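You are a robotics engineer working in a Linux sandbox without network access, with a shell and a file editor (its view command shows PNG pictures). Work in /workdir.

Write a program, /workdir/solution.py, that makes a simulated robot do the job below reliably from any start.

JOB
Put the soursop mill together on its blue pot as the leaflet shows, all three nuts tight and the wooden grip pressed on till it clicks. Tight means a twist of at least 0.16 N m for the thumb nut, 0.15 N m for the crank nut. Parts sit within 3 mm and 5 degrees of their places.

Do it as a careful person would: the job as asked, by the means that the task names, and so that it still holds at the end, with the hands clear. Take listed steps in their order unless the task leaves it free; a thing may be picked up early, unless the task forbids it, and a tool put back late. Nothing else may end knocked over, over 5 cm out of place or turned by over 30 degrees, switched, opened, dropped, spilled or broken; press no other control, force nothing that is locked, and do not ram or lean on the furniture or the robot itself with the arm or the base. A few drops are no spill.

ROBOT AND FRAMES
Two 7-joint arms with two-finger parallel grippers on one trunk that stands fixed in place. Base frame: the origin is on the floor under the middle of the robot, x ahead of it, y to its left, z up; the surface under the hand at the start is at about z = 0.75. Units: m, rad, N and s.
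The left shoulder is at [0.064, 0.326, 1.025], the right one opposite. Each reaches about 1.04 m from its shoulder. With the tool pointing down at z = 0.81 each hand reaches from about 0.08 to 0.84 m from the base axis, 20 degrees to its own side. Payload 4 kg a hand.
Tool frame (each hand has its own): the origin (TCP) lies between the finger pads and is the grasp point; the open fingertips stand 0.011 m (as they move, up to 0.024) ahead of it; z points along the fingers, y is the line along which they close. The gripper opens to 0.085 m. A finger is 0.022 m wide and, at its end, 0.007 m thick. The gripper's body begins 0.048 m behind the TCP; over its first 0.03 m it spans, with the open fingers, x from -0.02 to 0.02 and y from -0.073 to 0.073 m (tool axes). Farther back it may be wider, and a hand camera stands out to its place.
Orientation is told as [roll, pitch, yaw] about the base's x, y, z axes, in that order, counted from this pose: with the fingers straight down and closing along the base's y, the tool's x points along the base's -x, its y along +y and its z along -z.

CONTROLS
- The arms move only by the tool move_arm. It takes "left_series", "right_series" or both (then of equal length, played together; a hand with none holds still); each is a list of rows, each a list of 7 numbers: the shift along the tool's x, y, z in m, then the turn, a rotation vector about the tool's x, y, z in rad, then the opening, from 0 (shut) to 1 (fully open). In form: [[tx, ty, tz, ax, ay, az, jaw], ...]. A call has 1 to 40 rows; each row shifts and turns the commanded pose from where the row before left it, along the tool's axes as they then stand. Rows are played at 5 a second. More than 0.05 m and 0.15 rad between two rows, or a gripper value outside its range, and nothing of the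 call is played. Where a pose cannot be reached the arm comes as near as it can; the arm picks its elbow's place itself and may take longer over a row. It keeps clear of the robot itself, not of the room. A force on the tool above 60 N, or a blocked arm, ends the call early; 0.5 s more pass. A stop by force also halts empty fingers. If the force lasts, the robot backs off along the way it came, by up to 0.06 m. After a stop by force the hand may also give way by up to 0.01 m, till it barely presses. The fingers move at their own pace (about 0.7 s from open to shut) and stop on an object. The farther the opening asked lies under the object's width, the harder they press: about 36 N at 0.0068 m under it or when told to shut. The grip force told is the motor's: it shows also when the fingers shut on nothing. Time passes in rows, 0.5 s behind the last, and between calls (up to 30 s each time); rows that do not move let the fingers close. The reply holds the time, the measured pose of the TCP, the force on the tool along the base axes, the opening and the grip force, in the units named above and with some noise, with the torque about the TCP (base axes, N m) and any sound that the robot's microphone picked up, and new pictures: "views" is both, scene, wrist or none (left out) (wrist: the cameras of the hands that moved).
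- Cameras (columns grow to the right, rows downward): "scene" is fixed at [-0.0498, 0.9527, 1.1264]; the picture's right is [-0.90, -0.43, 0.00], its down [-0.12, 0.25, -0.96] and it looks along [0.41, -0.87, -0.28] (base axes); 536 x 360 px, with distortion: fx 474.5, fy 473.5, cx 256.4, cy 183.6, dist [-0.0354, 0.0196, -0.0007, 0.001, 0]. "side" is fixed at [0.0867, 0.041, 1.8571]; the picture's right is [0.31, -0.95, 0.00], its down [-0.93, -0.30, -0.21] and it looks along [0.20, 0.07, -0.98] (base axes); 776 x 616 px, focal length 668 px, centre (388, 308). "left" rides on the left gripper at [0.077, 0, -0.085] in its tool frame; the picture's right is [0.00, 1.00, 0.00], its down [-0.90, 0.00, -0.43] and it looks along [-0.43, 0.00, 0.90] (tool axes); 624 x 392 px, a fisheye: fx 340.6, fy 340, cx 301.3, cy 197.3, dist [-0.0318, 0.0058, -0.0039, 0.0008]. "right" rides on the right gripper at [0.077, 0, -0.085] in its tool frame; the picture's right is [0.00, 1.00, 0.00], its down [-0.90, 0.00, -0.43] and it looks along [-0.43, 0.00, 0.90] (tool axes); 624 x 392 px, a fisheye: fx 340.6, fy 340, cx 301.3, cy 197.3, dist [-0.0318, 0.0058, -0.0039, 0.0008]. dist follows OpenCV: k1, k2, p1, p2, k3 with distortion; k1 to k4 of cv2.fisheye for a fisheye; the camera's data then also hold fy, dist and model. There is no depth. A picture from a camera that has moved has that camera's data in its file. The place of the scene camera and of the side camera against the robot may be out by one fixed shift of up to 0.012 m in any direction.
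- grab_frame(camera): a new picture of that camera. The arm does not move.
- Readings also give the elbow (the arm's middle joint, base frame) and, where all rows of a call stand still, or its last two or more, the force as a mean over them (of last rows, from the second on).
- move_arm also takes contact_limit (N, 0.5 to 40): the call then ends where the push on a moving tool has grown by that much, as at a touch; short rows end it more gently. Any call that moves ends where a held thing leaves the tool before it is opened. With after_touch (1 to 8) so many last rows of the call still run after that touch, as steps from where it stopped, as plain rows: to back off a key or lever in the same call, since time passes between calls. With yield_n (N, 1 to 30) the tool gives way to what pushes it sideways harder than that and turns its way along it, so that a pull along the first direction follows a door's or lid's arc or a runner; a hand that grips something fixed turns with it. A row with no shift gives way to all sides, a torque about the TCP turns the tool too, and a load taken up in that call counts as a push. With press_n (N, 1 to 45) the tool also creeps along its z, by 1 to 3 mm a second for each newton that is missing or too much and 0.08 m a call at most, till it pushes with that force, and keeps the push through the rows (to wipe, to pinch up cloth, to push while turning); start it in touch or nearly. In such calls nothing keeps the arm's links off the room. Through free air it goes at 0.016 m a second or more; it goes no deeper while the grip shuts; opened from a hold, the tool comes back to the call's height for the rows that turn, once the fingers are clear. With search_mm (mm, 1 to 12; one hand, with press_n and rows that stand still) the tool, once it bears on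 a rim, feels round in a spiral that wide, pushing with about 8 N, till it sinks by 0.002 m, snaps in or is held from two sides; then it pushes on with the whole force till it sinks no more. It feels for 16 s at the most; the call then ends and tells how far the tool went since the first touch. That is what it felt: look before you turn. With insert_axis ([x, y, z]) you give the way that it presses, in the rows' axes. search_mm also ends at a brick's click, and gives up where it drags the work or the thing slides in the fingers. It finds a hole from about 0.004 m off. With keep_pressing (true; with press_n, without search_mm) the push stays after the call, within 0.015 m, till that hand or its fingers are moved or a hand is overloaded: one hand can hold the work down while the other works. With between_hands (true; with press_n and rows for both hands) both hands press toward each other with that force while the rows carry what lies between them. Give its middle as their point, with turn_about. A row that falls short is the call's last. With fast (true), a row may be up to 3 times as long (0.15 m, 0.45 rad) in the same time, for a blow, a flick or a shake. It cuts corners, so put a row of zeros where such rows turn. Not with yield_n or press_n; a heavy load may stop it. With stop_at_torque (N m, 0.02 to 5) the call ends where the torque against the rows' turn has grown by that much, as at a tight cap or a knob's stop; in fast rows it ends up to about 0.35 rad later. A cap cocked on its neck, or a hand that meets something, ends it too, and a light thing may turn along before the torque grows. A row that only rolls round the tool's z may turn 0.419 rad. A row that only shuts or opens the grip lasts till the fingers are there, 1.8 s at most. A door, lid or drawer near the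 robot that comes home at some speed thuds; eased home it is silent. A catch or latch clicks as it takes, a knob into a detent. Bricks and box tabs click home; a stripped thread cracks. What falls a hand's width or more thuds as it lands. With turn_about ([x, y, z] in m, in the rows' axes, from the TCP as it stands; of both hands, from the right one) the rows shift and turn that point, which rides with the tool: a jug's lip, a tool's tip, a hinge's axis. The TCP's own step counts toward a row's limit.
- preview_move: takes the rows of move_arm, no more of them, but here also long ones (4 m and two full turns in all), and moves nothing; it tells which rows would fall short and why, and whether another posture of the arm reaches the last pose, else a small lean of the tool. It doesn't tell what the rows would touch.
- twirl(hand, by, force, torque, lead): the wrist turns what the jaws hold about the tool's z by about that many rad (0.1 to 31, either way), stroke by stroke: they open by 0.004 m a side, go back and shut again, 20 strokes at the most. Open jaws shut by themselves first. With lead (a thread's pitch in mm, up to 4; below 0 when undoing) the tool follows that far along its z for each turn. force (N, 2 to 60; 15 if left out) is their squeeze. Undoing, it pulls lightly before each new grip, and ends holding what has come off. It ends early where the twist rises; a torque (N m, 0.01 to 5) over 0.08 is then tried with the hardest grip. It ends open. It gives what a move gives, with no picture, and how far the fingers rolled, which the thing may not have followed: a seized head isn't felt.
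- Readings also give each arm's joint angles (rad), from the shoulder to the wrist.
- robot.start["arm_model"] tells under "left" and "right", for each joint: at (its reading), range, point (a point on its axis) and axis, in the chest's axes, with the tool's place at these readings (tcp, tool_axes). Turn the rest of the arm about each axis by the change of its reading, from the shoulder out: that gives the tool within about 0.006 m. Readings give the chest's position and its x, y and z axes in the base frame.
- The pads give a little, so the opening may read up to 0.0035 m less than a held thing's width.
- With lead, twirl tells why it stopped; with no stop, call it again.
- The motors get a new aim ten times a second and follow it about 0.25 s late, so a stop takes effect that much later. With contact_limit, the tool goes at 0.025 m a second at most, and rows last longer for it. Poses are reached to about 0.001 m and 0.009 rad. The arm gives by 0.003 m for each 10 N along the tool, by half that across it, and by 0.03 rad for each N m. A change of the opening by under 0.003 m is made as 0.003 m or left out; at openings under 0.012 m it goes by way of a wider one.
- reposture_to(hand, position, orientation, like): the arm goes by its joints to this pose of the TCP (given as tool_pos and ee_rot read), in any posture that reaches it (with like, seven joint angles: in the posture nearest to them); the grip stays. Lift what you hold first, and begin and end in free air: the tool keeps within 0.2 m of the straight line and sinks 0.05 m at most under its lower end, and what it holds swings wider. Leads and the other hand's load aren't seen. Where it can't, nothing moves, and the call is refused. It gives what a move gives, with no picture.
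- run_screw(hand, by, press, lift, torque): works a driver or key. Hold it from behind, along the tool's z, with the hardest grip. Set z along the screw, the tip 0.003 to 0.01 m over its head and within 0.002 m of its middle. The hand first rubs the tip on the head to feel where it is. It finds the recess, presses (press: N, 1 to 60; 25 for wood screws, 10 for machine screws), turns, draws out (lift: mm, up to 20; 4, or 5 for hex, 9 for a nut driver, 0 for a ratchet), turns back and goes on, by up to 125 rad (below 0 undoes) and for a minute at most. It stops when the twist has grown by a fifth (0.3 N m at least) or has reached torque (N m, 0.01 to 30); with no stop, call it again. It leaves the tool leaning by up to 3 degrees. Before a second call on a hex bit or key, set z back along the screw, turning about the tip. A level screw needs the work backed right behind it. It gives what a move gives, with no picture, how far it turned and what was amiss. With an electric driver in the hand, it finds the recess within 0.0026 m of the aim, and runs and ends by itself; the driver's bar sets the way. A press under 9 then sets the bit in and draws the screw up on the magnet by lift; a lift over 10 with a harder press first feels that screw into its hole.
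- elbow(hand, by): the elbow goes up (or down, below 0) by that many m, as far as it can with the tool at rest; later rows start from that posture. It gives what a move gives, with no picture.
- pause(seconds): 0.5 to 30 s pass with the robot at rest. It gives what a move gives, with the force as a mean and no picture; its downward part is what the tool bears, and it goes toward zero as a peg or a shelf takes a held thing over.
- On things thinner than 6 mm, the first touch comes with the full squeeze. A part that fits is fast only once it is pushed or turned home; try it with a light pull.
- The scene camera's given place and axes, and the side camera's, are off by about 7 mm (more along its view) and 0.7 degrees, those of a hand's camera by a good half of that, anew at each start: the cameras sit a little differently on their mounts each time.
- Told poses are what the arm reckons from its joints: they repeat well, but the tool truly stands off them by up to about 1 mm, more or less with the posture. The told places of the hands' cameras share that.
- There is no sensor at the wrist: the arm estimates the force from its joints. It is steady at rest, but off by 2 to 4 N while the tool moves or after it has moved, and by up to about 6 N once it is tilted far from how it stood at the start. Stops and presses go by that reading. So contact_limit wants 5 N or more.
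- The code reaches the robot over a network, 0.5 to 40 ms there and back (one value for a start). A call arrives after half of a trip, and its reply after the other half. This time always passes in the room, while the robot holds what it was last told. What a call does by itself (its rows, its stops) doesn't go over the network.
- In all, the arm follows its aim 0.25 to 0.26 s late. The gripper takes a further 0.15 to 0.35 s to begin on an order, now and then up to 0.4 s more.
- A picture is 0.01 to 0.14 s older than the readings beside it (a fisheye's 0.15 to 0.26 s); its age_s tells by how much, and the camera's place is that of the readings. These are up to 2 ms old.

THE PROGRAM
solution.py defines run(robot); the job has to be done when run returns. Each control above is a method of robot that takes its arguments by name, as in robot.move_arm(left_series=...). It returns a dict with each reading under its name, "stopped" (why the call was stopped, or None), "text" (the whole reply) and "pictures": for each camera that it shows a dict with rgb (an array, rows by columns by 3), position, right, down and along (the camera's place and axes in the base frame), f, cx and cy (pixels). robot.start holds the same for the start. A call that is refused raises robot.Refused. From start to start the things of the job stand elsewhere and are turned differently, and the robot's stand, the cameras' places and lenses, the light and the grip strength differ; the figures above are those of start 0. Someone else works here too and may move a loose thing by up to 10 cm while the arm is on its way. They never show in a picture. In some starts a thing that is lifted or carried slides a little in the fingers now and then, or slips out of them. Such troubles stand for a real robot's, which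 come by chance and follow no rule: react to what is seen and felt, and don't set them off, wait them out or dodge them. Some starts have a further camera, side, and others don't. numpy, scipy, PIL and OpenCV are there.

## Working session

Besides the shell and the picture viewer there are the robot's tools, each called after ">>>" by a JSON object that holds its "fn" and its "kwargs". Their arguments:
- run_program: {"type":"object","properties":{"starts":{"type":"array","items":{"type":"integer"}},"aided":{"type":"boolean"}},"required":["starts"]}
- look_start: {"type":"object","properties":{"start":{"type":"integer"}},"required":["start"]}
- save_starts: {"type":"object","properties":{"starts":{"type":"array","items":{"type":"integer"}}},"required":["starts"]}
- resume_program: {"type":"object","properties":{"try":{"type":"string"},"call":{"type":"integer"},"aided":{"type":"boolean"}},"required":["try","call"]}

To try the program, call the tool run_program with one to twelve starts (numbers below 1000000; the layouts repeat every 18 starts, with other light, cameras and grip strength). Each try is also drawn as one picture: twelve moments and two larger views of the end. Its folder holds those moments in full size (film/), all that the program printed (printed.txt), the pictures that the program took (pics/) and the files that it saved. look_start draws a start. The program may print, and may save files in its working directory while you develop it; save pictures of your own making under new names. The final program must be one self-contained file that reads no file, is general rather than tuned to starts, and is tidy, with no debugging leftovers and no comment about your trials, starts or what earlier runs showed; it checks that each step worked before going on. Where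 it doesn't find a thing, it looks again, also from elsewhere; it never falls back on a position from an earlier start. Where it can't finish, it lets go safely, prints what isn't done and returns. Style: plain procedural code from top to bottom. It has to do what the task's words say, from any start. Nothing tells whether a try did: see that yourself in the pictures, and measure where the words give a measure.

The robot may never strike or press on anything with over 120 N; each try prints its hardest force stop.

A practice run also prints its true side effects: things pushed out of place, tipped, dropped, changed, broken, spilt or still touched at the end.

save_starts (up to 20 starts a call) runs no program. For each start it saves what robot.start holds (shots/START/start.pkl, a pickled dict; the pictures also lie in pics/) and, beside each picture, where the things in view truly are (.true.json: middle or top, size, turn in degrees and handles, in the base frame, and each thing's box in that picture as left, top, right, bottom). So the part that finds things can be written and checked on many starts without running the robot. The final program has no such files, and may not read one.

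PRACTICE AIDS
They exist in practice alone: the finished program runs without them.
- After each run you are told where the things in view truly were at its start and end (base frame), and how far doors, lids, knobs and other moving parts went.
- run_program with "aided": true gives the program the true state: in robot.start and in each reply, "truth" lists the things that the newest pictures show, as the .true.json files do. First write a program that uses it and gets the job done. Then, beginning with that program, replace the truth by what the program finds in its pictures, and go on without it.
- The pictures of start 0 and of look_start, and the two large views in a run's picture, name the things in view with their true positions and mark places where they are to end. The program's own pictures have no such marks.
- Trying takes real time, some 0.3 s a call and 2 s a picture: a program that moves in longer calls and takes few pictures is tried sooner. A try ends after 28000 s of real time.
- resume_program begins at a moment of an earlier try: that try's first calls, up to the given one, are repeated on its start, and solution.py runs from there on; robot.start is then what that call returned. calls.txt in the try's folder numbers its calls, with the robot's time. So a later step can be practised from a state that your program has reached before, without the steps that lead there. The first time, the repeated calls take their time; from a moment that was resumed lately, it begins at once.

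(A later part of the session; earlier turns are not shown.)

```bash
cd /workdir && python3 tmp/sum.py 020 2>&1 | cut -c1-260 | head -60; cat tmp/lg.sh
```

```text
020_start45
 STOCK
 66_hopper: S0.10 R.57 take84/L27 1.5 |109 S0.58(0.0,-0.1,t0)
 119_sieve: S0.26(0.2,0.2,t1) R.53 take137 0.4 |162 S0.61(0.5,0.8,t0)
 172_rotor: S0.33(0.3,-0.6,t1) R.59t28 take192/L30 <205 the rotor slipped out of the fingers.> |207 S0.35(0.8,-2.1,t1) STOCK R.57t15 take260/L15 -0.4 |282 S0.57(0.1,-0.5,t0)
 292_spring: S0.19 R.53 take310 h0.3/0 h0.3/0 -0.7 |333 S0.53(0.6,-0.6,t1)
 343_bush: S0.33(1.9,-4.9,t2) R.62t23 take361/L15 down 4.5 R.59 take393 -0.3@-131.9,214.5 |417 S0.56(0.8,-0.3,t2)
 427_bar: S0.24 R.61 take445 -2.8 0.6@-0.8,1.0 |472 S0.61(0.5,0.2,t1)
 482_crank: S0.16 R.61t11 take500 0.2 |524 S0.49(0.6,0.5,t6)
 534_crank_nut: S0.13 R.57 take552 5.8 FENCE tw1.5 tw1.5 tw3.0 tw12.0 tw12.0 tw2.0 tw2.0
 near: tw0.8 tw0.8 tw0.8 tw0.8 tw0.8 tw0.8 tw0.8 tw0.8 tw0.0! tw0.6 tw0.6 tw0.6 tw0.6 tw0.6
 tight:
 end:
020_start46
 STOCK
 66_hopper: S0.10 R.51 take84/L27 h0.3/3 h0.4/8 -2.3 |108 S0.58(0.1,-0.2,t0)
 118_sieve: S0.26(0.6,0.1,t1) R.59 take136/L15 h0.3/2 0.5 |161 S0.61(0.5,1.1,t0)
 171_rotor: S0.35(0.4,-0.9,t0) R.63t26 take191/L15 -0.2 |215 S0.55(0.9,-0.5,t0)
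 225_spring: S0.22 R.39(e2)(T90) take243 <251 the fingers missed the spring.> |255 S0.21 R.47t90 take274/L60 <284 the fingers met something at the spring.> |288 S0.21 R.47t90 take307/L60 <315 the fingers missed the spring.> |319 <322 the right hand fell short 
 414_bush: S0.29(1.2,-1.9,t2) R.62 take433 -0.1 |457 S0.59(0.5,-0.4,t2)
 467_bar: S0.25 R.67 take485 -2.7 0.4@0.2,1.3 |512 S0.68(0.7,-0.0,t0)
 522_crank: S0.16 R.59 take540 <551 the crank slipped out of the fingers.> |553 S0.17 STOCK R.59 take606 0.3 |630 S0.57(0.7,0.1,t3)
 640_crank_nut: S0.14 R.54 take658 6.9 FENCE tw1.5 tw1.5 tw3.0 tw12.0 tw12.0 tw2.0 tw2.0
 near: tw0.8 tw0.8 tw0.8 tw0.4! tw0.3! tw0.0! tw0.0! tw0.0! tw0.2!
 tight:
 end:
020_start49
 STOCK
 66_hopper: S0.12 R.61 take84/L27 -0.8 |109 S0.60(0.0,-0.0,t0)
 119_sieve: S0.27(0.4,0.2,t2) R.55 take137 0.4 |162 S0.66(0.5,1.1,t0)
 172_rotor: S0.38(0.5,-1.7,t0) R.74 take192(off 1.2,-0.8) -0.4 |217 S0.60(1.3,-0.3,t0)
 227_spring: S0.25 R.49 take245 -3.6 |268 S0.59(0.7,-0.6,t1)
 278_bush: S0.40(2.1,-3.2,t2) R.59 take296 -0.6 |320 S0.60(0.6,-0.6,t1)
 330_bar: S0.26(0.5,-5.9,t0) R.67 take348 -3.8 0.1@0.5,-0.7 |375 S0.70(0.5,-0.2,t0)
 385_crank: S0.22 R.69 take403 -0.5 |427 S0.60(0.4,0.0,t6)
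 437_crank_nut: S0.17 R.59 take455 6.6 FENCE tw1.5 tw1.5 tw3.0 tw12.0 tw12.0 tw2.0 tw2.0
 near: tw0.3! tw0.6 tw0.6 tw0.6 tw0.6 tw0.6
 tight:
 end:
020_start57
 STOCK
 66_hopper: S0.07 R.48 take84/L27 h0.3/4 h0.3/8 -1.1 |108 S0.49(0.1,0.1,t0)
 118_sieve: S0.22 R.48 take136 h0.3/2 0.6 |161 S0.56(0.2,1.2,t0)
 171_rotor: S0.36(0.1,-2.8,t1) R.63 take191 -0.4 |218 S0.53(0.6,-0.5,t0)
 228_spring: S0.22 R.47 take246 h0.3/1 h0.4/14 -4.1 |269 S0.54(0.5,-0.4,t0)
 279_bush: S0.31(1.1,-0.6,t1) R.63 take298 -0.1 |322 S0.61(0.8,-0.1,t1)
 332_bar: S0.24 R.62 take350 2.6 2.8@-1.6,1.1 -1.9@-1.2,-1.0 15.8@-2.2,-0.2 17.3@-2.7,1.1 0.4@-2.0,-0.2 |393 S0.70(1.0,-0.1,t1)
 403_crank: S0.19 R.63 take421 -0.6 |443 S0.62(0.4,-0.0,t3)
 453_crank_nut: S0.19 R.44t43 take471/L45 down 6.8 R.46 take503 6.5@124.2,203.9 FENCE tw1.5 tw1.5 tw3.0 tw12.0 tw12.0 tw2.0 tw2.0
 near: tw0.8 tw0.8 tw0.8 tw0.8 tw0.8 tw0.2! tw0.6 tw0.6 tw0.6 tw0.6 tw0.6
 tight:
 end:
# lg.sh run from to  -> log + trace lines of these calls
d=$(ls -d /workdir/runs/$1*|head -1)
( awk -v a=$2 -v b=$3 '{c=substr($1,2)+0; if(c>=a&&c<=b){$1="";$2=""; print c".5",$0}}' $d/log.txt | sed 's/stopped in row/row/; s/the force on the tool changed by as much.*/TOUCH/' | cut -c1-${W:-200}
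[ -z "$4" ] && awk -v a=$2 -v b=$3 '$1>=a&&$1<=b&&$3!="pause"&&$3!="grab_frame"' $d/trace.txt | sed 's/  */ /g; s/\[ /[/g; s/move_arm/mv/; s/stopped in row/row/' | cut -c1-150 ) | sort -s -n -k1,1
```

```bash
cd /workdir && grep -n -E "PRINT|take |heard|REFUSED|force on" runs/020_start46/log.txt | cut -c1-220 | head -60
```

```text
6:[84 156s] take left hopper lean 27 tooltilt 27 cost 0.0 room 20
21:[136 230s] take left sieve lean 15 tooltilt 15 cost 0.4 room 20
37:[191 318s] take right rotor lean 15 tooltilt 11 cost 0.0 room 20
54:[243 399s] take right spring lean 0 tooltilt 0 cost 0.0 room 20
56:[251 415s] move_arm {} | stopped in row 2 (right hand): the force on the tool passed its limit at 60 N (the readings are from after the | stops so far: 1, the hardest at 60 N
57:[251 417s] PRINT Trouble: the fingers missed the spring.
81:[274 457s] take right spring lean 60 tooltilt 30 cost 0.2 room 20
91:[284 474s] move_arm {'contact_limit': 8} | stopped in row 6 (right hand): the force on the tool changed by as much as was asked; the commanded pose now l | stops so far: 1, the hardest at 60 N
92:[284 476s] PRINT Trouble: the fingers met something at the spring.
116:[307 510s] take right spring lean 60 tooltilt 30 cost 0.5 room 13
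125:[315 522s] PRINT Trouble: the fingers missed the spring.
134:[322 536s] PRINT Trouble: the right hand fell short of [0.45 0.07 0.94].
155:[342 565s] take right spring lean 60 tooltilt 30 cost 0.5 room 20
172:[356 584s] REFUSED reposture_to it found no way there; nothing moved
180:[364 598s] move_arm {'contact_limit': 6} | stopped in row 12 (right hand): the force on the tool changed by as much as was asked; the commanded pose now  | stops so far: 1, the hardest at 60 N
197:[381 632s] take right spring lean 0 tooltilt 0 cost 0.0 room 20
255:[433 720s] take right bush lean 0 tooltilt 0 cost 0.0 room 20
276:[453 755s] move_arm {'contact_limit': 6} | stopped in row 31 (right hand): the force on the tool changed by as much as was asked; the commanded pose now  | stops so far: 1, the hardest at 60 N
313:[485 805s] take right bar lean 0 tooltilt 0 cost 0.0 room 20
376:[540 896s] take right crank lean 0 tooltilt 0 cost 0.5 room 20
388:[551 921s] PRINT Trouble: the crank slipped out of the fingers.
436:[606 1005s] take right crank lean 0 tooltilt 0 cost 0.5 room 20
494:[658 1097s] take right crank nut lean 0 tooltilt 0 cost 0.0 room 20
513:[676 1121s] move_arm {'contact_limit': 6} | stopped in row 11 (right hand): the force on the tool changed by as much as was asked; the commanded pose now  | stops so far: 1, the hardest at 60 N
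```

```bash
cd /workdir && W=230 sh tmp/lg.sh 020_start46 225 345 x; sh tmp/lg.sh 020_start46 243 252; grep STATE runs/020_start46/log.txt | cut -c1-200
```

```text
225.5   fit hopper [219, 222, 225] [445.2 65.2 800.1] tilt 0.0@-19 yaw 67.9 d [-0.1 -0.2 0.1] m [0.5 0.55 0.44] TRUE-ME [-0.2 -0.2 -0.4] tilt 0 yaw -112.0
225.5   fit ears [219, 222, 225] [445.1 65.1 800. ] tilt 0.0@-20 yaw 67.9 d [-0. -0.1 -0.1] m [0.44 0.52 0.36]
225.5   fit sieve [219, 222, 225] [445. 65.2 804.2] tilt 0.0@50 yaw 67.8 d [0.4 0.2 0.1] m [0.47 0.52 0.46] TRUE-ME [-0. -0.2 0.3] tilt 0 yaw 90.0
225.5   onseat rotor score 0.55 off [ 0.6 -0.7 -0.5] tilt 0.2 yaw 74.8 seat [445. 65.2 810.2] tilt 0.0@0 yaw 75.0 TRUE-ME [ 0.4 -0.3 0.3] tilt 0 yaw 75.0
225.5   CHECKPOINT 225_spring real 372 cpu 69 rss 273
234.5   fit hopper [228, 231, 234] [445.1 65.2 800.2] tilt 0.0@-10 yaw 67.9 d [-0. 0.1 0.1] m [0.44 0.58 0.52] TRUE-ME [-0.1 -0.2 -0.4] tilt 0 yaw -112.0
234.5   fit ears [228, 231, 234] [445.1 65.1 800. ] tilt 0.0@-10 yaw 67.9 d [-0. -0.1 -0.2] m [0.37 0.53 0.46]
234.5   fit shaft [228, 231, 234] [445.4 64.5 809.7] tilt 0.2@-83 yaw 74.8 d [-0.2 -0.1 -0.1] m [0.42 0.57 0.53]
234.5   onseat spring score 0.22 off [ 0.2 -0.2 -4.2] tilt 0.3 yaw 74.9 seat [445.4 64.4 834.2] tilt 0.0@0 yaw 74.8 TRUE-ME [ 36.4 -436.2 -82.7] tilt 90 yaw -178.0
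243.5   recognise spring [237, 240, 243] 0.39 [ 481.6 -371.4 749.5] tilt 0.0@-19 yaw 160.7 TRUE-ME [ 0.4 -0.6 -2.3] tilt 90 yaw -178.0
243.5   take right spring lean 0 tooltilt 0 cost 0.0 room 20
247.5   fit spring [247] [ 482. -371.9 749.5] tilt 0.0@2 yaw 160.7 d [ 0.4 -0.5 -0. ] m [0.4] TRUE-ME [-0. -0.1 -2.3] tilt 90 yaw -178.0
251.5   move_arm {} | row 2 (right hand): the force on the tool passed its limit at 60 N (the readings are from after the | stops so far: 1, the hardest at 60 N
251.5   PRINT Trouble: the fingers missed the spring.
252.5   pause {'seconds': 0.5} | | stops so far: 1, the hardest at 60 N
253.5   move_arm {} | | stops so far: 1, the hardest at 60 N
254.5   move_arm {} | | stops so far: 1, the hardest at 60 N
255.5   pause {'seconds': 0.5} | | stops so far: 1, the hardest at 60 N
255.5   CHECKPOINT 255_spring real 406 cpu 71 rss 273
256.5   move_arm {} | | stops so far: 1, the hardest at 60 N
257.5   move_arm {} | | stops so far: 1, the hardest at 60 N
258.5   pause {'seconds': 0.5} | | stops so far: 1, the hardest at 60 N
260.5   move_arm {} | | stops so far: 1, the hardest at 60 N
261.5   pause {'seconds': 0.5} | | stops so far: 1, the hardest at 60 N
263.5   reposture_to {'hand': 'right'} | | stops so far: 1, the hardest at 60 N
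264.5   pause {'seconds': 0.5} | | stops so far: 1, the hardest at 60 N
265.5   fit hopper [259, 262, 265] [445.1 65.2 800.2] tilt 0.0@-11 yaw 67.9 d [-0. -0. 0.] m [0.46 0.57 0.47] TRUE-ME [-0.1 -0.2 -0.5] tilt 0 yaw -112.0
265.5   fit ears [259, 262, 265] [445. 65.1 800.2] tilt 0.0@-11 yaw 67.9 d [-0.1 -0.1 -0.1] m [0.42 0.5 0.4 ]
265.5   fit shaft [259, 262, 265] [445.3 64.5 809.7] tilt 0.3@-39 yaw 74.8 d [-0. 0.1 -0. ] m [0.49 0.58 0.51]
265.5   onseat spring score 0.21 off [ 0.5 -0.2 -4.2] tilt 0.4 yaw 74.8 seat [445.4 64.4 834.2] tilt 0.0@0 yaw 74.8 TRUE-ME [ 42.1 -433.2 -82.7] tilt 90 yaw -154.0
266.5   move_arm {} | | stops so far: 1, the hardest at 60 N
267.5   pause {'seconds': 0.5} | | stops so far: 1, the hardest at 60 N
269.5   move_arm {} | | stops so far: 1, the hardest at 60 N
270.5   pause {'seconds': 0.5} | | stops so far: 1, the hardest at 60 N
272.5   reposture_to {'hand': 'right'} | | stops so far: 1, the hardest at 60 N
273.5   pause {'seconds': 0.5} | | stops so far: 1, the hardest at 60 N
274.5   recognise spring [268, 271, 274] 0.47 [ 492.4 -379. 758.4] tilt 90.0@116 yaw -64.5 TRUE-ME [ 0.2 0.3 -0.4] tilt 90 yaw -154.0
274.5   take right spring lean 60 tooltilt 30 cost 0.2 room 20
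275.5   move_arm {} | | stops so far: 1, the hardest at 60 N
276.5   move_arm {} | | stops so far: 1, the hardest at 60 N
277.5   pause {'seconds': 0.5} | | stops so far: 1, the hardest at 60 N
278.5   reposture_to {'hand': 'right'} | | stops so far: 1, the hardest at 60 N
279.5   move_arm {} | | stops so far: 1, the hardest at 60 N
280.5   pause {'seconds': 0.5} | | stops so far: 1, the hardest at 60 N
281.5   fit spring [281] [ 492.3 -378.2 758.4] tilt 90.0@115 yaw -67.8 d [-0.1 0.9 -0. ] m [0.45] TRUE-ME [ 0.3 -0.5 -0.4] tilt 90 yaw -154.0
282.5   move_arm {} | | stops so far: 1, the hardest at 60 N
283.5   pause {'seconds': 0.5} | | stops so far: 1, the hardest at 60 N
284.5   move_arm {'contact_limit': 8} | row 6 (right hand): TOUCH
284.5   PRINT Trouble: the fingers met something at the spring.
285.5   pause {'seconds': 0.5} | | stops so far: 1, the hardest at 60 N
286.5   move_arm {} | | stops so far: 1, the hardest at 60 N
287.5   move_arm {} | | stops so far: 1, the hardest at 60 N
288.5   pause {'seconds': 0.5} | | stops so far: 1, the hardest at 60 N
288.5   CHECKPOINT 288_spring real 445 cpu 74 rss 273
289.5   move_arm {} | | stops so far: 1, the hardest at 60 N
290.5   move_arm {} | | stops so far: 1, the hardest at 60 N
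291.5   pause {'seconds': 0.5} | | stops so far: 1, the hardest at 60 N
293.5   move_arm {} | | stops so far: 1, the hardest at 60 N
294.5   pause {'seconds': 0.5} | | stops so far: 1, the hardest at 60 N
296.5   move_arm {} | | stops so far: 1, the hardest at 60 N
297.5   pause {'seconds': 0.5} | | stops so far: 1, the hardest at 60 N
298.5   fit hopper [292, 295, 298] [445.2 65.1 800.2] tilt 0.0@-3 yaw 67.9 d [ 0.1 -0.1 -0. ] m [0.46 0.57 0.5 ] TRUE-ME [-0.2 -0.1 -0.5] tilt 0 yaw -112.0
298.5   fit ears [292, 295, 298] [445.1 65. 800.1] tilt 0.0@-3 yaw 67.9 d [-0.1 -0.1 -0.1] m [0.38 0.52 0.41]
298.5   fit shaft [292, 295, 298] [445.4 64.4 809.7] tilt 0.3@-70 yaw 74.8 d [0. 0. 0.] m [0.45 0.57 0.52]
298.5   onseat spring score 0.21 off [ 0.1 -0.3 -4.6] tilt 0.1 yaw 74.9 seat [445.5 64.3 834.2] tilt 0.0@0 yaw 74.8 TRUE-ME [ 42.5 -433. -82.4] tilt 90 yaw -154.0
299.5   move_arm {} | | stops so far: 1, the hardest at 60 N
300.5   pause {'seconds': 0.5} | | stops so far: 1, the hardest at 60 N
302.5   move_arm {} | | stops so far: 1, the hardest at 60 N
303.5   pause {'seconds': 0.5} | | stops so far: 1, the hardest at 60 N
305.5   move_arm {} | | stops so far: 1, the hardest at 60 N
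306.5   pause {'seconds': 0.5} | | stops so far: 1, the hardest at 60 N
307.5   recognise spring [301, 304, 307] 0.47 [ 492.2 -378.9 758.2] tilt 90.0@114 yaw -65.8 TRUE-ME [ 0.2 0.1 -0.2] tilt 90 yaw -154.0
307.5   take right spring lean 60 tooltilt 30 cost 0.5 room 13
308.5   move_arm {} | | stops so far: 1, the hardest at 60 N
309.5   move_arm {} | | stops so far: 1, the hardest at 60 N
310.5   pause {'seconds': 0.5} | | stops so far: 1, the hardest at 60 N
311.5   fit spring [311] [ 492.4 -378.4 758.2] tilt 90.0@114 yaw -89.1 d [0.2 0.4 0. ] m [0.44] TRUE-ME [ 0. -0.4 -0.2] tilt 90 yaw -154.0
312.5   move_arm {} | | stops so far: 1, the hardest at 60 N
313.5   pause {'seconds': 0.5} | | stops so far: 1, the hardest at 60 N
314.5   move_arm {'contact_limit': 8} | | stops so far: 1, the hardest at 60 N
315.5   move_arm {} | | stops so far: 1, the hardest at 60 N
315.5   PRINT Trouble: the fingers missed the spring.
316.5   pause {'seconds': 0.5} | | stops so far: 1, the hardest at 60 N
317.5   move_arm {} | | stops so far: 1, the hardest at 60 N
318.5   move_arm {} | | stops so far: 1, the hardest at 60 N
319.5   pause {'seconds': 0.5} | | stops so far: 1, the hardest at 60 N
319.5   CHECKPOINT 319_spring real 481 cpu 77 rss 273
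320.5   move_arm {} | | stops so far: 1, the hardest at 60 N
321.5   move_arm {} | | stops so far: 1, the hardest at 60 N
322.5   pause {'seconds': 0.5} | | stops so far: 1, the hardest at 60 N
322.5   PRINT Trouble: the right hand fell short of [0.45 0.07 0.94].
323.5   pause {'seconds': 0.5} | | stops so far: 1, the hardest at 60 N
324.5   pause {'seconds': 0.5} | | stops so far: 1, the hardest at 60 N
324.5   CHECKPOINT 324_spring real 486 cpu 77 rss 273
325.5   move_arm {} | | stops so far: 1, the hardest at 60 N
326.5   pause {'seconds': 0.5} | | stops so far: 1, the hardest at 60 N
328.5   move_arm {} | | stops so far: 1, the hardest at 60 N
329.5   pause {'seconds': 0.5} | | stops so far: 1, the hardest at 60 N
331.5   move_arm {} | | stops so far: 1, the hardest at 60 N
332.5   pause {'seconds': 0.5} | | stops so far: 1, the hardest at 60 N
333.5   fit hopper [327, 330, 333] [445.1 65.1 800.3] tilt 0.0@-12 yaw 67.9 d [-0.1 0. 0.1] m [0.43 0.56 0.48] TRUE-ME [-0.1 -0.1 -0.5] tilt 0 yaw -112.0
333.5   fit ears [327, 330, 333] [445. 65.1 800.2] tilt 0.0@-13 yaw 67.8 d [-0.1 -0.1 -0.1] m [0.34 0.51 0.42]
333.5   fit shaft [327, 330, 333] [445.3 64.5 809.8] tilt 0.4@-72 yaw 74.8 d [0. 0.1 0. ] m [0.43 0.58 0.51]
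333.5   onseat spring score 0.19 off [ 0.1 0. -4.5] tilt 0.4 yaw 74.9 seat [445.4 64.4 834.3] tilt 0.0@0 yaw 74.8 TRUE-ME [ 45.5 -442.5 -82.5] tilt 90 yaw -178.0
334.5   move_arm {} | | stops so far: 1, the hardest at 60 N
335.5   pause {'seconds': 0.5} | | stops so far: 1, the hardest at 60 N
337.5   move_arm {} | | stops so far: 1, the hardest at 60 N
338.5   pause {'seconds': 0.5} | | stops so far: 1, the hardest at 60 N
340.5   reposture_to {'hand': 'right'} | | stops so far: 1, the hardest at 60 N
341.5   pause {'seconds': 0.5} | | stops so far: 1, the hardest at 60 N
342.5   recognise spring [336, 339, 342] 0.46 [ 491.4 -389. 758.2] tilt 90.0@92 yaw -88.4 TRUE-ME [-0.1 0.2 -0.2] tilt 90 yaw -178.0
342.5   take right spring lean 60 tooltilt 30 cost 0.5 room 20
343.5   move_arm {} | | stops so far: 1, the hardest at 60 N
344.5   move_arm {} | | stops so far: 1, the hardest at 60 N
345.5   pause {'seconds': 0.5} | | stops so far: 1, the hardest at 60 N
243.5   recognise spring [237, 240, 243] 0.39 [ 481.6 -371.4 749.5] tilt 0.0@-19 yaw 160.7 TRUE-ME [ 0.4 -0.6 -2.3] tilt 90 yaw -178.0
243.5   take right spring lean 0 tooltilt 0 cost 0.0 room 20
244 402.0 mv right 3 [479.5 -370.4 811.8] [0.11 0. -94.08] F[-0.4 -1.1 0.7] T[0.09 -0.32 -0.09] w38.4 
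245 410.3 reposture_to right 0 [481.5 -371.2 821.4] [-0.23 0. 115.74] F[0. -2.8 0.4] T[0.13 -0.26 -0.16] w38.4 
247.5   fit spring [247] [ 482. -371.9 749.5] tilt 0.0@2 yaw 160.7 d [ 0.4 -0.5 -0. ] m [0.4] TRUE-ME [-0. -0.1 -2.3] tilt 90 yaw -178.0
248 412.3 mv right 2 [481.9 -370.9 803.2] [0.23 0. 115.68] F[-0.6 -1.9 0.2] T[-0.08 -0.35 0.05] w38.4 
250 415.0 mv right 6 [480.8 -371.4 781.1] [0.29 0. 115.68] F[0.2 -0.2 1.4] T[-0.21 -0.21 -0.03] w38.4 8 
251 416.7 mv right 3 [483.4 -371.8 791. ] [-0.34 0.11 115.79] F[-1.2 0.4 6.2] T[-0.25 -0.3 -0.14] w0.0 row 2 (right hand): the force
251.5   move_arm {} | row 2 (right hand): the force on the tool passed its limit at 60 N (the readings are from after the | stops so far: 1, the hardest at 60 N
251.5   PRINT Trouble: the fingers missed the spring.
252.5   pause {'seconds': 0.5} | | stops so far: 1, the hardest at 60 N
[685 1137s] STATE start hop -112 rotor 75/t0 crank 74/t2/z904 off -1 nut-rotor 271 z917
[689 1146s] STATE {'by': 1.5, 'torque': 0.1} rolled 86 total 1.5  hop -112 rotor 70/t0 crank 74/t2/z904 off 4 nut-rotor 190 z917
[693 1162s] STATE {'by': 1.5, 'torque': 0.1} rolled 86 total 3.0  hop -112 rotor 70/t0 crank 74/t2/z904 off 4 nut-rotor 105 z916
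[697 1189s] STATE {'by': 3, 'torque': 0.1} rolled 172 total 6.0  hop -112 rotor 70/t1 crank 74/t2/z904 off 4 nut-rotor 293 z916
[701 1249s] STATE {'by': 12, 'torque': 0.1} rolled 688 total 18.0  hop -112 rotor 70/t0 crank 74/t2/z904 off 4 nut-rotor 326 z914
[705 1310s] STATE {'by': 12, 'torque': 0.1} rolled 688 total 30.0  hop -112 rotor 70/t0 crank 75/t2/z904 off 5 nut-rotor 0 z912
[709 1328s] STATE {'by': 2, 'torque': 0.1} rolled 115 total 32.0  hop -112 rotor 70/t0 crank 75/t2/z904 off 5 nut-rotor 245 z912
[713 1352s] STATE {'by': 2, 'torque': 0.1} rolled 115 total 34.0  hop -112 rotor 70/t0 crank 75/t2/z904 off 5 nut-rotor 130 z912
[717 1361s] STATE {'by': 0.8, 'torque': 0.06} rolled 46 total 34.8  hop -112 rotor 70/t0 crank 75/t2/z904 off 5 nut-rotor 85 z911
[721 1377s] STATE {'by': 0.8, 'torque': 0.06} rolled 46 total 35.6  hop -112 rotor 69/t1 crank 75/t2/z904 off 6 nut-rotor 40 z911
[725 1402s] STATE {'by': 0.8, 'torque': 0.06} rolled 46 total 36.4  hop -112 rotor 68/t2 crank 75/t2/z904 off 7 nut-rotor 346 z911
[729 1425s] STATE {'by': 0.8, 'torque': 0.06} rolled 25 total 36.9 the twist at the wrist rose to hop -112 rotor 70/t2 crank 75/t2/z904 off 5 nut-rotor 306 z911
[733 1448s] STATE {'by': 0.6, 'torque': 0.1, 'force': 40} rolled 16 total 37.2 the twist at the wrist rose to hop -112 rotor 70/t2 crank 75/t2/z904 off 5 nut-rotor 279 z911
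[737 1470s] STATE {'by': 0.6, 'torque': 0.15, 'force': 40} rolled 2 total 37.2 the twist at the wrist rose to hop -112 rotor 70/t2 crank 75/t2/z904 off 5 nut-rotor 270 z911
[741 1485s] STATE {'by': 0.6, 'torque': 0.2, 'force': 40} rolled 1 total 37.2 the twist at the wrist rose to hop -112 rotor 70/t2 crank 75/t2/z904 off 5 nut-rotor 259 z911
[745 1499s] STATE {'by': 0.6, 'torque': 0.28, 'force': 40} rolled 2 total 37.2 the twist at the wrist rose to hop -112 rotor 70/t2 crank 75/t2/z904 off 5 nut-rotor 252 z911
[749 1514s] STATE {'by': 0.6, 'torque': 0.28, 'force': 40} rolled 11 total 37.4 the twist at the wrist rose to hop -112 rotor 68/t2 crank 75/t2/z904 off 7 nut-rotor 238 z911
[754 1519s] STATE freed hop -112 rotor 68/t2 crank 75/t2/z904 off 7 nut-rotor 238 z911
```

```bash
cd /workdir && cat src/h_find.py src/e_fit.py
```

```text
# ---------------------------------------------------------------- how a part lies

WAYS = {  # degrees: the tilts at which a part rests on a flat top, others at which it may be found, and its spins
    "left board": ([0], [], range(-32, 33, 4)), "right board": ([0], [], range(-32, 33, 4)),
    "leaflet": ([0], [], range(-24, 25, 2)), "hopper": ([0], [], range(0, 180, 6)),
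    "sieve": ([0], [10, 20], [0]), "rotor": ([0], [15, 30, 45, 105], range(0, 180, 15)),
    "spring": ([0, 90], [], [0]), "bush": ([0, 90], [15, 30, 45, 65], [0]), "bar": ([0], [], range(0, 180, 5)),
    "first thumb nut": ([0, 180], [25, 45, 65, 90, 135], [0]), "second thumb nut": ([0, 180], [25, 45, 65, 90, 135], [0]),
    "crank": ([0, 90], [18, 36, 165], range(0, 360, 12)), "crank nut": ([0], [25, 45, 65, 90, 140, 170], [0, 30]),
    "grip": ([0, 85], [68, 102], [0]),
}


def lying_poses(name, lean):
    """Poses in which the part may lie on the plane z = 0 at this tilt, with its middle over the origin."""
    part, poses = PARTS[name], []
    for way in np.linspace(0, 2 * np.pi, max(1, round(24 * np.sin(lean))), endpoint=False):
        for spin in np.radians(WAYS[name][2]):
            T = pose(turn=heading(way) * lean) @ pose(turn=UP * spin)
            height = apply(T, part.cloud)[:, 2]
            if name != "crank" or np.ptp(height) < 0.045:
                poses.append(shifted(T, -apply(T, part.middle) * [1, 1, 0] - UP * min(0, height.min())))
    return poses


def edge_field(view, blur):
    """The view's edge directions, spread over the pixels near them."""
    field = cv2.GaussianBlur(view.edges * view.usable[..., None], (0, 0), blur)
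    return field / (np.hypot(field[..., :1], field[..., 1:]) + np.float32(0.5 / blur + 0.1))


def best_shifted(part, poses, views, step, reach, heights, keep):
    """The few of the poses that suit the views best, each shifted to where it suits them best."""
    side = np.arange(-round(reach / step), round(reach / step) + 1) * step
    shifts = np.stack(np.meshgrid(side, side, heights), -1).reshape(-1, 3)
    middle = apply(poses[0], part.middle)
    fields = [edge_field(view, max(0.8, 0.8 * step * view.focal[0] / np.linalg.norm(middle - view.pose[:3, 3])))
              for view in views]
    moves = [project(view, middle + shifts) - project(view, middle) for view in views]
    found = []
    for T in poses:
        scores = []
        for view, field, move in zip(views, fields, moves):
            index, weights = contour(part, T, view, 48)
            pixels, n = pixels_and_normals(view, apply(T, part.points[index]), part.tangents[index] @ T[:3, :3].T)
            wanted = np.c_[n[:, 0] ** 2 - n[:, 1] ** 2, 2 * n[:, 0] * n[:, 1]] * (weights / (weights.sum() + 0.1))[:, None]
            scores.append(sample(field, pixels + move[:, None]).reshape(len(move), -1) @ wanted.ravel())
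        scores = np.sqrt(np.maximum(scores, 0) + 0.05).sum(0)
        found.append((scores.max(), shifted(T, shifts[scores.argmax()])))
    return [T for _, T in sorted(found, key=lambda x: -x[0])[:keep]]


def misfit(name, T):
    """How far the part at T would float over all that could bear it, or be sunk in the table or a board."""
    points = apply(T, PARTS[name].cloud)
    height = (points[:, 2] - floor_under(points, -0.003)).min()
    if height < 0.003:
        return -height
    return min(height, cKDTree(points).query(obstacles(name), distance_upper_bound=0.02)[0].min())


def merit(name, T, views):
    """How well the pose suits every one of the views, and what the part lies on."""
    scores = [match(name, T, [view]) for view in views]
    return (match(name, T, views) + np.mean(np.sqrt(scores)) ** 2) / 2 - 15 * max(0, misfit(name, T) - 0.003)


def scan(name, views, point, reach, levels=(TABLE, BOARD, RAILS)):
    """(merit, pose) of the part's likeliest pose with its middle near the point, at or a little over a level."""
    part, (resting, leaning, _) = PARTS[name], WAYS[name]
    step = float(np.clip(part.radius / 12, 0.0015, 0.008))
    spread = max(1.5, 1.2 * step * max(view.focal[0] / np.linalg.norm(point - view.pose[:3, 3]) for view in views))

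    def fitted(poses, tipping, bonus=0.0):
        slack = [0.01, 0.01, 0.0003 + tipping / 30, tipping, tipping, 0.3]
        poses = [fit(name, T, views, slack, np.geomspace(spread, 1, 7)) for T in poses]
        return max(((merit(name, T, views) + bonus, T) for T in poses), key=lambda x: x[0])

    found = []
    for lean in resting + leaning:
        poses = [shifted(T, [point[0], point[1], levels[0]]) for T in lying_poses(name, np.radians(lean))]
        if lean in leaning:
            found.append(fitted(best_shifted(part, poses, views, step, reach, np.arange(0, 0.013, 0.004), 3), 0.3))
        for level in levels * (lean in resting):
            found.append(fitted(best_shifted(part, poses, views, step, reach, [level - levels[0]], 2), 0.002, 0.05))
    best = max(found, key=lambda x: x[0])
    if leaning:
        middle, tips = apply(best[1], part.middle), np.radians(np.arange(-18, 19, 6))
        poses = [turned(best[1], best[1][:3, :3] @ [a, b, 0], middle) for a in tips for b in tips]
        found.append(fitted(best_shifted(part, poses, views, step / 2, 2.5 * step, step * np.arange(-2.5, 2.6, 0.5), 4), 0.3))
    return max(found, key=lambda x: x[0])


def recognise(name, views, point, reach):
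    """As scan, but of less merit where the other kind of brass part suits the views better."""
    score, T = scan(name, views, point, reach)
    rival = {"bush": "first thumb nut", "first thumb nut": "bush", "second thumb nut": "bush"}.get(name)
    if rival and score > 0.3 and rival not in S.mounted and (name == "bush" or rival not in S.places):
        score -= 2 * max(0, scan(rival, views, apply(T, PARTS[name].middle), 0.005)[0] - score)
    if name == "hopper":
        T = fit(name, best_spin("ears", T, views, [(PARTS[name], T)], 90), views, [0.001, 0.001, 0.0003, 0.002, 0.002, 0.05])
    if name in ("spring", "bush") and T[:3, 2] @ (EASY - T[:3, 3]) < 0:
        T = T @ pose(2 * PARTS[name].middle, (0, np.pi, 0))
    if len(WAYS[name][2]) == 1:
        T = spun(T, azimuth(T[2, :2]))
    return score, T


# ---------------------------------------------------------------- where the parts are

CELL = 0.002
GRID = np.stack(np.meshgrid(np.arange(0.2, 0.92, CELL), np.arange(-0.8, 0.7, CELL), indexing="ij"), -1)


def cells_at(z):
    return np.dstack([GRID, np.full(GRID.shape[:2], z)])


def ramp(value, low, high):
    return np.clip((value - low) / (high - low), 0, 1)


def tones(rgb):
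    """Logarithms of red over green, of green over blue, and of brightness."""
    r, g, b = np.log(rgb + 8).transpose(2, 0, 1)
    return np.dstack([r - g, g - b, np.maximum(np.maximum(r, g), b)])


def likeness(view, look_of):
    """For each pixel, how much it has this look (0 to 1). Colours are judged against the table's wood."""
    tone = tones(view.smooth)
    pixels = project(view, cells_at(TABLE)[65:300:4, 150:690:4])
    table = sample(tone, pixels[in_sight(view, pixels)])
    warm = table[(table[:, 0] > 0.12) & (table[:, 0] < 0.45)]
    red, yellow, light = (tone - (np.median(warm, axis=0) if len(warm) > 20 else [0.24, 0.32, 5.0])).transpose(2, 0, 1)
    grey = ramp(-red, 0.04, 0.14) * ramp(-yellow, 0.0, 0.12)
    slope = np.sqrt(sum(cv2.Sobel(tone, cv2.CV_32F, *order, scale=1 / 8) ** 2 for order in ((1, 0), (0, 1))) @ np.ones(3, np.float32))
    shade = cv2.medianBlur(np.uint8(np.clip(light * 80 + 150, 0, 255)), 31) / 80 - 150 / 80 - light
    alone = ramp(-cv2.blur(grey, (41, 41)), -0.55, -0.3)
    return {"busy": ramp(slope, 0.015, 0.06),
            "metal": ramp(slope, 0.015, 0.06) * cv2.dilate(grey, np.ones((3, 3))),
            "pale": grey * ramp(light, -0.3, -0.05) * ramp(red, -0.5, -0.35),
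            "dark": grey * ramp(-light, 0.2, 0.6),
            "steel": grey * np.maximum(ramp(shade, 0.0, 0.3), alone) * ramp(cv2.blur(slope, (3, 3)), 0.02, 0.08),
            "navy": ramp(-yellow, 0.2, 0.4) * ramp(-light, 0.1, 0.5),
            "blue": ramp(-yellow, 0.45, 0.6) * ramp(-red, 0.35, 0.5),
            "red": ramp(red, 0.4, 0.7),
            "brown": ramp(red - 0.3 * yellow, 0.04, 0.12) * ramp(-red, -0.45, -0.3),
            "brass": ramp(yellow - 1.5 * red, 0.12, 0.35) * ramp(yellow, -0.15, 0.05)}[look_of]


def seen_from_above(views, images, z):
    """The mean of the images, redrawn on the level plane at height z, and how well each cell of it is seen."""
    total, weight = 0, 0
    for view, image in zip(views, images):
        pixels, rays = project(view, cells_at(z)), cells_at(z) - view.pose[:3, 3]
        good = in_sight(view, pixels) * ramp(-unit(rays)[..., 2], 0.5, 0.85)
        total, weight = total + sample(image, pixels) * good, weight + good
    return (total / (weight + 1e-6)).astype(np.float32), np.minimum(weight * 3, 1).astype(np.float32)


def off_board_edges(z):
    cells = cells_at(z).reshape(-1, 3)
    return (floor_under(cells, -0.006) == floor_under(cells, 0.008)).reshape(GRID.shape[:2])


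def find_table(views):
    """The cells of the table's top before the leaflet. The wall stands at its right edge."""
    busy, seen = seen_from_above(views, [likeness(view, "busy") for view in views], TABLE)
    x, y = GRID[..., 0], GRID[..., 1]
    middle = S.places["right board"][:2, 3]
    edges = []
    for axis, span in enumerate((np.abs(y - middle[1] - 0.35) < 0.5, np.abs(x - middle[0] - 0.05) < 0.2)):
        weight = seen * span * off_board_edges(TABLE)
        line, share = GRID[..., axis].mean(1 - axis), (busy * weight).sum(1 - axis) / (weight.sum(1 - axis) + 10)
        edges.append(max(line[(share > 0.6) & (line < middle[axis] - 0.13)], default=middle[axis] - 0.2))
    S.wall = edges[1] - 0.008
    return ((x > edges[0] + 0.004) & (y > edges[1] + 0.004) & (y < edges[1] + 1.23)
            & (apply(inv(S.places["leaflet"]), cells_at(TABLE))[..., 0] < -0.105))


def contrast(value, seen, outline):
    """For each cell, by how much the value is greater inside an outline laid on it than just around that."""
    means = []
    for kernel in (outline <= 0, (outline > 0) & (outline < 0.012)):
        total, weight = (cv2.filter2D(image, -1, kernel / kernel.sum(), borderType=0) for image in (value * seen, seen))
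        means.append(total / (0.5 + 0.5 * weight))
    return cv2.GaussianBlur(means[0] - 0.7 * means[1], (0, 0), 1)


SIGNS = {  # a thing's look, the height at which that shows, and where: half sides of an oblong, radii from and to around it
    "pot": ("navy", 0.818, 0, 0, 0.073, 0.081), "leaflet": ("pale", TABLE, 0.012, 0.21, 0, 0),
    "left board": ("pale", BOARD, 0.154, 0.134, 0, 0), "right board": ("pale", BOARD, 0.154, 0.134, 0, 0),
    "hopper": ("metal", 0.8235, 0, 0, 0.075, 0.085), "sieve": ("metal", 0.761, 0, 0, 0, 0.046),
    "rotor": ("red", 0.768, 0, 0, 0, 0.045), "bar": ("blue", 0.772, 0.1, 0.012, 0, 0),
    "grip": ("brown", 0.771, 0, 0, 0, 0.016), "crank nut": ("dark", 0.769, 0, 0, 0, 0.013),
    "bush": ("brass", 0.763, 0, 0, 0, 0.011), "first thumb nut": ("brass", 0.769, 0, 0, 0, 0.012),
    "second thumb nut": ("brass", 0.769, 0, 0, 0, 0.012), "spring": ("steel", 0.767, 0, 0, 0, 0.009),
    "crank": ("metal", 0.768, 0.028, 0, 0, 0.017),
}


def likely_spots(name, views, where):
    """(likelihood, pose on the table)s, the likeliest first, at which the views show something with the thing's look."""
    look_of, z, a, b, inner, outer = SIGNS[name]
    value, seen = seen_from_above(views, [likeness(view, look_of) for view in views], z)
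    if look_of == "metal":
        seen *= off_board_edges(z)
    if look_of in ("metal", "steel"):
        big = obstacles(name, *(set(PARTS) - {"pot", "hopper", "rotor", "bar"}))
        seen *= (cKDTree(big[:, :2]).query(GRID, distance_upper_bound=0.008)[0] > 1) * ndimage.binary_erosion(where, iterations=4)
    size = np.hypot(a, b) + outer
    x, y = (np.indices([2 * round(size / CELL) + 15] * 2) - round(size / CELL) - 7) * CELL
    yaws = np.radians([spin for spin in WAYS[name][2] if spin < 180] if a else [0])
    away = [np.hypot(np.maximum(abs(x * c + y * s) - a, 0), np.maximum(abs(y * c - x * s) - b, 0)) for c, s, _ in map(heading, yaws)]
    scores = np.array([contrast(value, seen, np.maximum(inner - d, d - outer)) for d in away]) * where
    score = scores.max(0)
    peaks = (score == ndimage.maximum_filter(score, int(max(size, 0.02) / CELL) | 1)) & (score > max(0.02, 0.5 * score.max()))
    return [(score[i, j] / score.max(), pose([*GRID[i, j], TABLE], UP * yaws[scores[:, i, j].argmax()]))
            for i, j in sorted(np.argwhere(peaks), key=lambda ij: -score[tuple(ij)])]


def best_views(views, point, count=3):
    """The views that show the point best."""
    def quality(view):
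        ring = point + 0.02 * np.array([heading(a) for a in range(6)] + [np.zeros(3)])
        return in_sight(view, project(view, ring)).mean() / np.linalg.norm(point - view.pose[:3, 3]) ** 2

    return [view for view in sorted(views, key=quality, reverse=True)[:count] if quality(view) > 0]


def middle_of(name):
    return apply(S.places[name], PARTS[name].middle)


def take_stock(views, wanted=None, afresh=False):
    """Find each loose part, the wanted one first, that is not known or no longer where it was."""
    loose = sorted((name for name in SIGNS if name in SEATS and name not in S.mounted), key=lambda name: name != wanted)
    for name in loose:
        if name in S.places and (afresh and PARTS[name].radius < 0.045
                                 or match(name, S.places[name], best_views(views, middle_of(name)), spread=2) < 0.3):
            del S.places[name]
    for name in (name for name in loose if name not in S.places):
        unexplained, best = painted_out(views), 0.0
        for likely, spot in likely_spots(name, unexplained, S.table)[:5]:
            point = apply(spot, UP * (SIGNS[name][1] - TABLE))
            own_side = (point[1] > S.places["pot"][1, 3]) == (SEATS[name][0] == "left")
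            near, bonus = best_views(unexplained, point), 0.5 * likely * (name != "bush") + 0.35 * own_side
            if near and best < bonus + 0.55 and not any(n == name and np.hypot(*(point - p)[:2]) < 0.02 for n, p in S.wrong):
                score, T = recognise(name, near, point, 0.008 + 0.4 * min(PARTS[name].radius, 0.05))
                if score > 0.25 and score + bonus > best:
                    best, S.places[name] = score + bonus, T


def find_fittings(views):
    """Find the boards, the leaflet and the table's edges; returns whether they were seen."""
    x, y = (GRID - S.places["pot"][:2, 3]).transpose(2, 0, 1)
    for name, where in zip((*BOARDS, "leaflet"), (y > 0.15, y < -0.15, (x > 0.09) & (np.abs(y) < 0.25))):
        spots = likely_spots(name, views, where & (x < 0.1 + 0.3 * (name == "leaflet")))
        if not spots:
            return False
        S.places[name] = spots[0][1] @ pose([0.085, 0, 0]) if name == "leaflet" else fit(
            name, spots[0][1], views, [0.01, 0.01, 1e-4, 1e-4, 1e-4, 0.1], (6, 5, 4, 3, 2, 1.5, 1))
    S.places["stands"] = S.places["right board"]
    S.table = find_table(painted_out(views))
    return all(match(name, S.places[name], best_views(views, middle_of(name))) > 0.2 for name in BOARDS)


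def look_round():
    """Find the pot, set the cameras right by it, and find everything else."""
    for again in range(3):
        overviews = {hand: survey(hand, again) for hand in HANDS}
        views = overviews["left"] + overviews["right"]
        spots = likely_spots("pot", views, (np.abs(GRID - [0.53, 0.03]) < [0.25, 0.35]).all(2))
        if spots:
            S.places["pot"] = spots[0][1]
            if all(calibrate(hand, overviews[hand]) for hand in HANDS[::-1]) and find_fittings(views):
                take_stock(views)
                return True
    raise Trouble("the pot and the boards were not made out")


def locate(hand, name):
    """Measure from close by how a loose part and its neighbours lie; search the table if it is not there."""
    for again in range(4):
        if name in S.places:
            point, distance = middle_of(name), 0.14 + 0.9 * PARTS[name].radius
            views = circle(hand, point, distance)
            if len(views) < 2:
                views += circle(other(hand), point, distance)
            score, T = recognise(name, painted_out(views, name), point, 0.012) if views else (0, None)
            if score > 0.33:
                S.places[name] = T
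                for near in neighbours(name, 0.05):
                    if match(near, S.places[near], painted_out(views, near)) < 0.4:
                        score, T = recognise(near, painted_out(views, near), middle_of(near), 0.008)
                        S.places[near] = T if score > 0.4 else S.places[near]
                return
            del S.places[name]
            S.wrong.append((name, point))
        S.searches[name] += 1
        if S.searches[name] > 7:
            break
        take_stock(survey(other(hand), again) + survey(hand, again), name, again > 0)
    S.wrong.clear()
    raise Trouble(f"the {name} was not found")


def neighbours(name, within):
    """The loose parts that lie within this distance of a part, the nearest first."""
    own = cKDTree(apply(S.places[name], PARTS[name].cloud))
    distance = {near: own.query(apply(T, PARTS[near].cloud))[0].min() for near, T in S.places.items()
                if near in SEATS and near not in S.mounted and near != name}
    return [near for near in sorted(distance, key=distance.get) if distance[near] < within]


def match(name, T, views, screens=(), spread=1.2):
    """The share of the part's visible edges that lie on edges of the views (0 to 1)."""
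    part, found, sought = PARTS[name], 0.0, 0.15 * len(views)
    for view in views:
        index, weights = contour(part, T, view, 160, screens)
        if len(index):
            pixels, normals = pixels_and_normals(view, apply(T, part.points[index]), part.tangents[index] @ T[:3, :3].T)
            weights = weights * in_sight(view, pixels)
            found += (nearest_edges(view, pixels, normals, spread)[1] * weights).sum()
            sought += 0.85 * weights.sum()
    return found / sought


def fit(name, start, views, slack, spreads=(4, 3, 2, 1.5, 1, 1), screens=(), prior=None, about=None):
    """The pose near start that lays the part's edges on those of the views.

    slack tells how far it may well shift along, and turn about, each axis (from prior, if that is given).
    """
    part, T = PARTS[name], start
    prior = start if prior is None else prior
    about = part.middle if about is None else np.asarray(about)
    stiffness = 1 / np.array(slack, float) ** 2
    for spread in spreads:
        centre = apply(T, about)
        H, b = np.diag(stiffness), -stiffness * np.r_[centre - apply(prior, about), turn_of(T @ inv(prior))]
        for view in views:
            index, weights = contour(part, T, view, 200, screens)
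            if len(index):
                offset, weights, J = edge_equations(view, apply(T, part.points[index]), part.tangents[index] @ T[:3, :3].T,
                                                    weights * 90 / (spread + 0.5), spread, centre)
                H, b = H + J.T @ (J * weights[:, None]), b + J.T @ (weights * offset)
        step = np.linalg.solve(H, b)
        T = shifted(turned(T, step[3:], centre), step[:3])
    return T


def best_spin(name, T, views, hiding, most=24):
    """T, turned about its own z axis by up to so many degrees, as suits the views best."""
    return max((spun(T, angle) for angle in np.radians(np.arange(-most, most + 1, 2))),
               key=lambda T: match(name, T, views, hiding, 2.5))


def fit_mount(hand, T, views):
    """Fit the camera's place on the hand, and the pot's pose, to views of the pot's rim from several sides."""
    rim, mount = PARTS["rim"], S.mount[hand]
    stiffness = 1 / np.array([0.05, 0.05, 0.001] + [0.006] * 3 + [0.01] * 3) ** 2
    for spread in (10, 8, 8, 6, 5, 4, 3, 2, 2, 1.5, 1, 1):
        H, b = np.diag(stiffness), -stiffness * np.r_[0, 0, T[2, 3] - TABLE, mount[:3, 3], turn_of(mount)]
        for view in views:
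            view.pose = view.tool @ CAMERA @ mount
            index, weights = contour(rim, T, view, 400)
            offset, weights, J = edge_equations(view, apply(T, rim.points[index]), rim.tangents[index] @ T[:3, :3].T,
                                                weights * 200 / (spread + 0.5), spread, view.pose[:3, 3])
            J = np.c_[J[:, :3], -J[:, :3] @ view.pose[:3, :3], -J[:, 3:] @ view.pose[:3, :3]]
            H, b = H + J.T @ (J * weights[:, None]), b + J.T @ (weights * offset)
        step = np.linalg.solve(H, b)
        T, mount = shifted(T, step[:3]), mount @ pose(step[3:6], step[6:])
    for view in views:
        view.pose = view.tool @ CAMERA @ mount
    return T, mount
```

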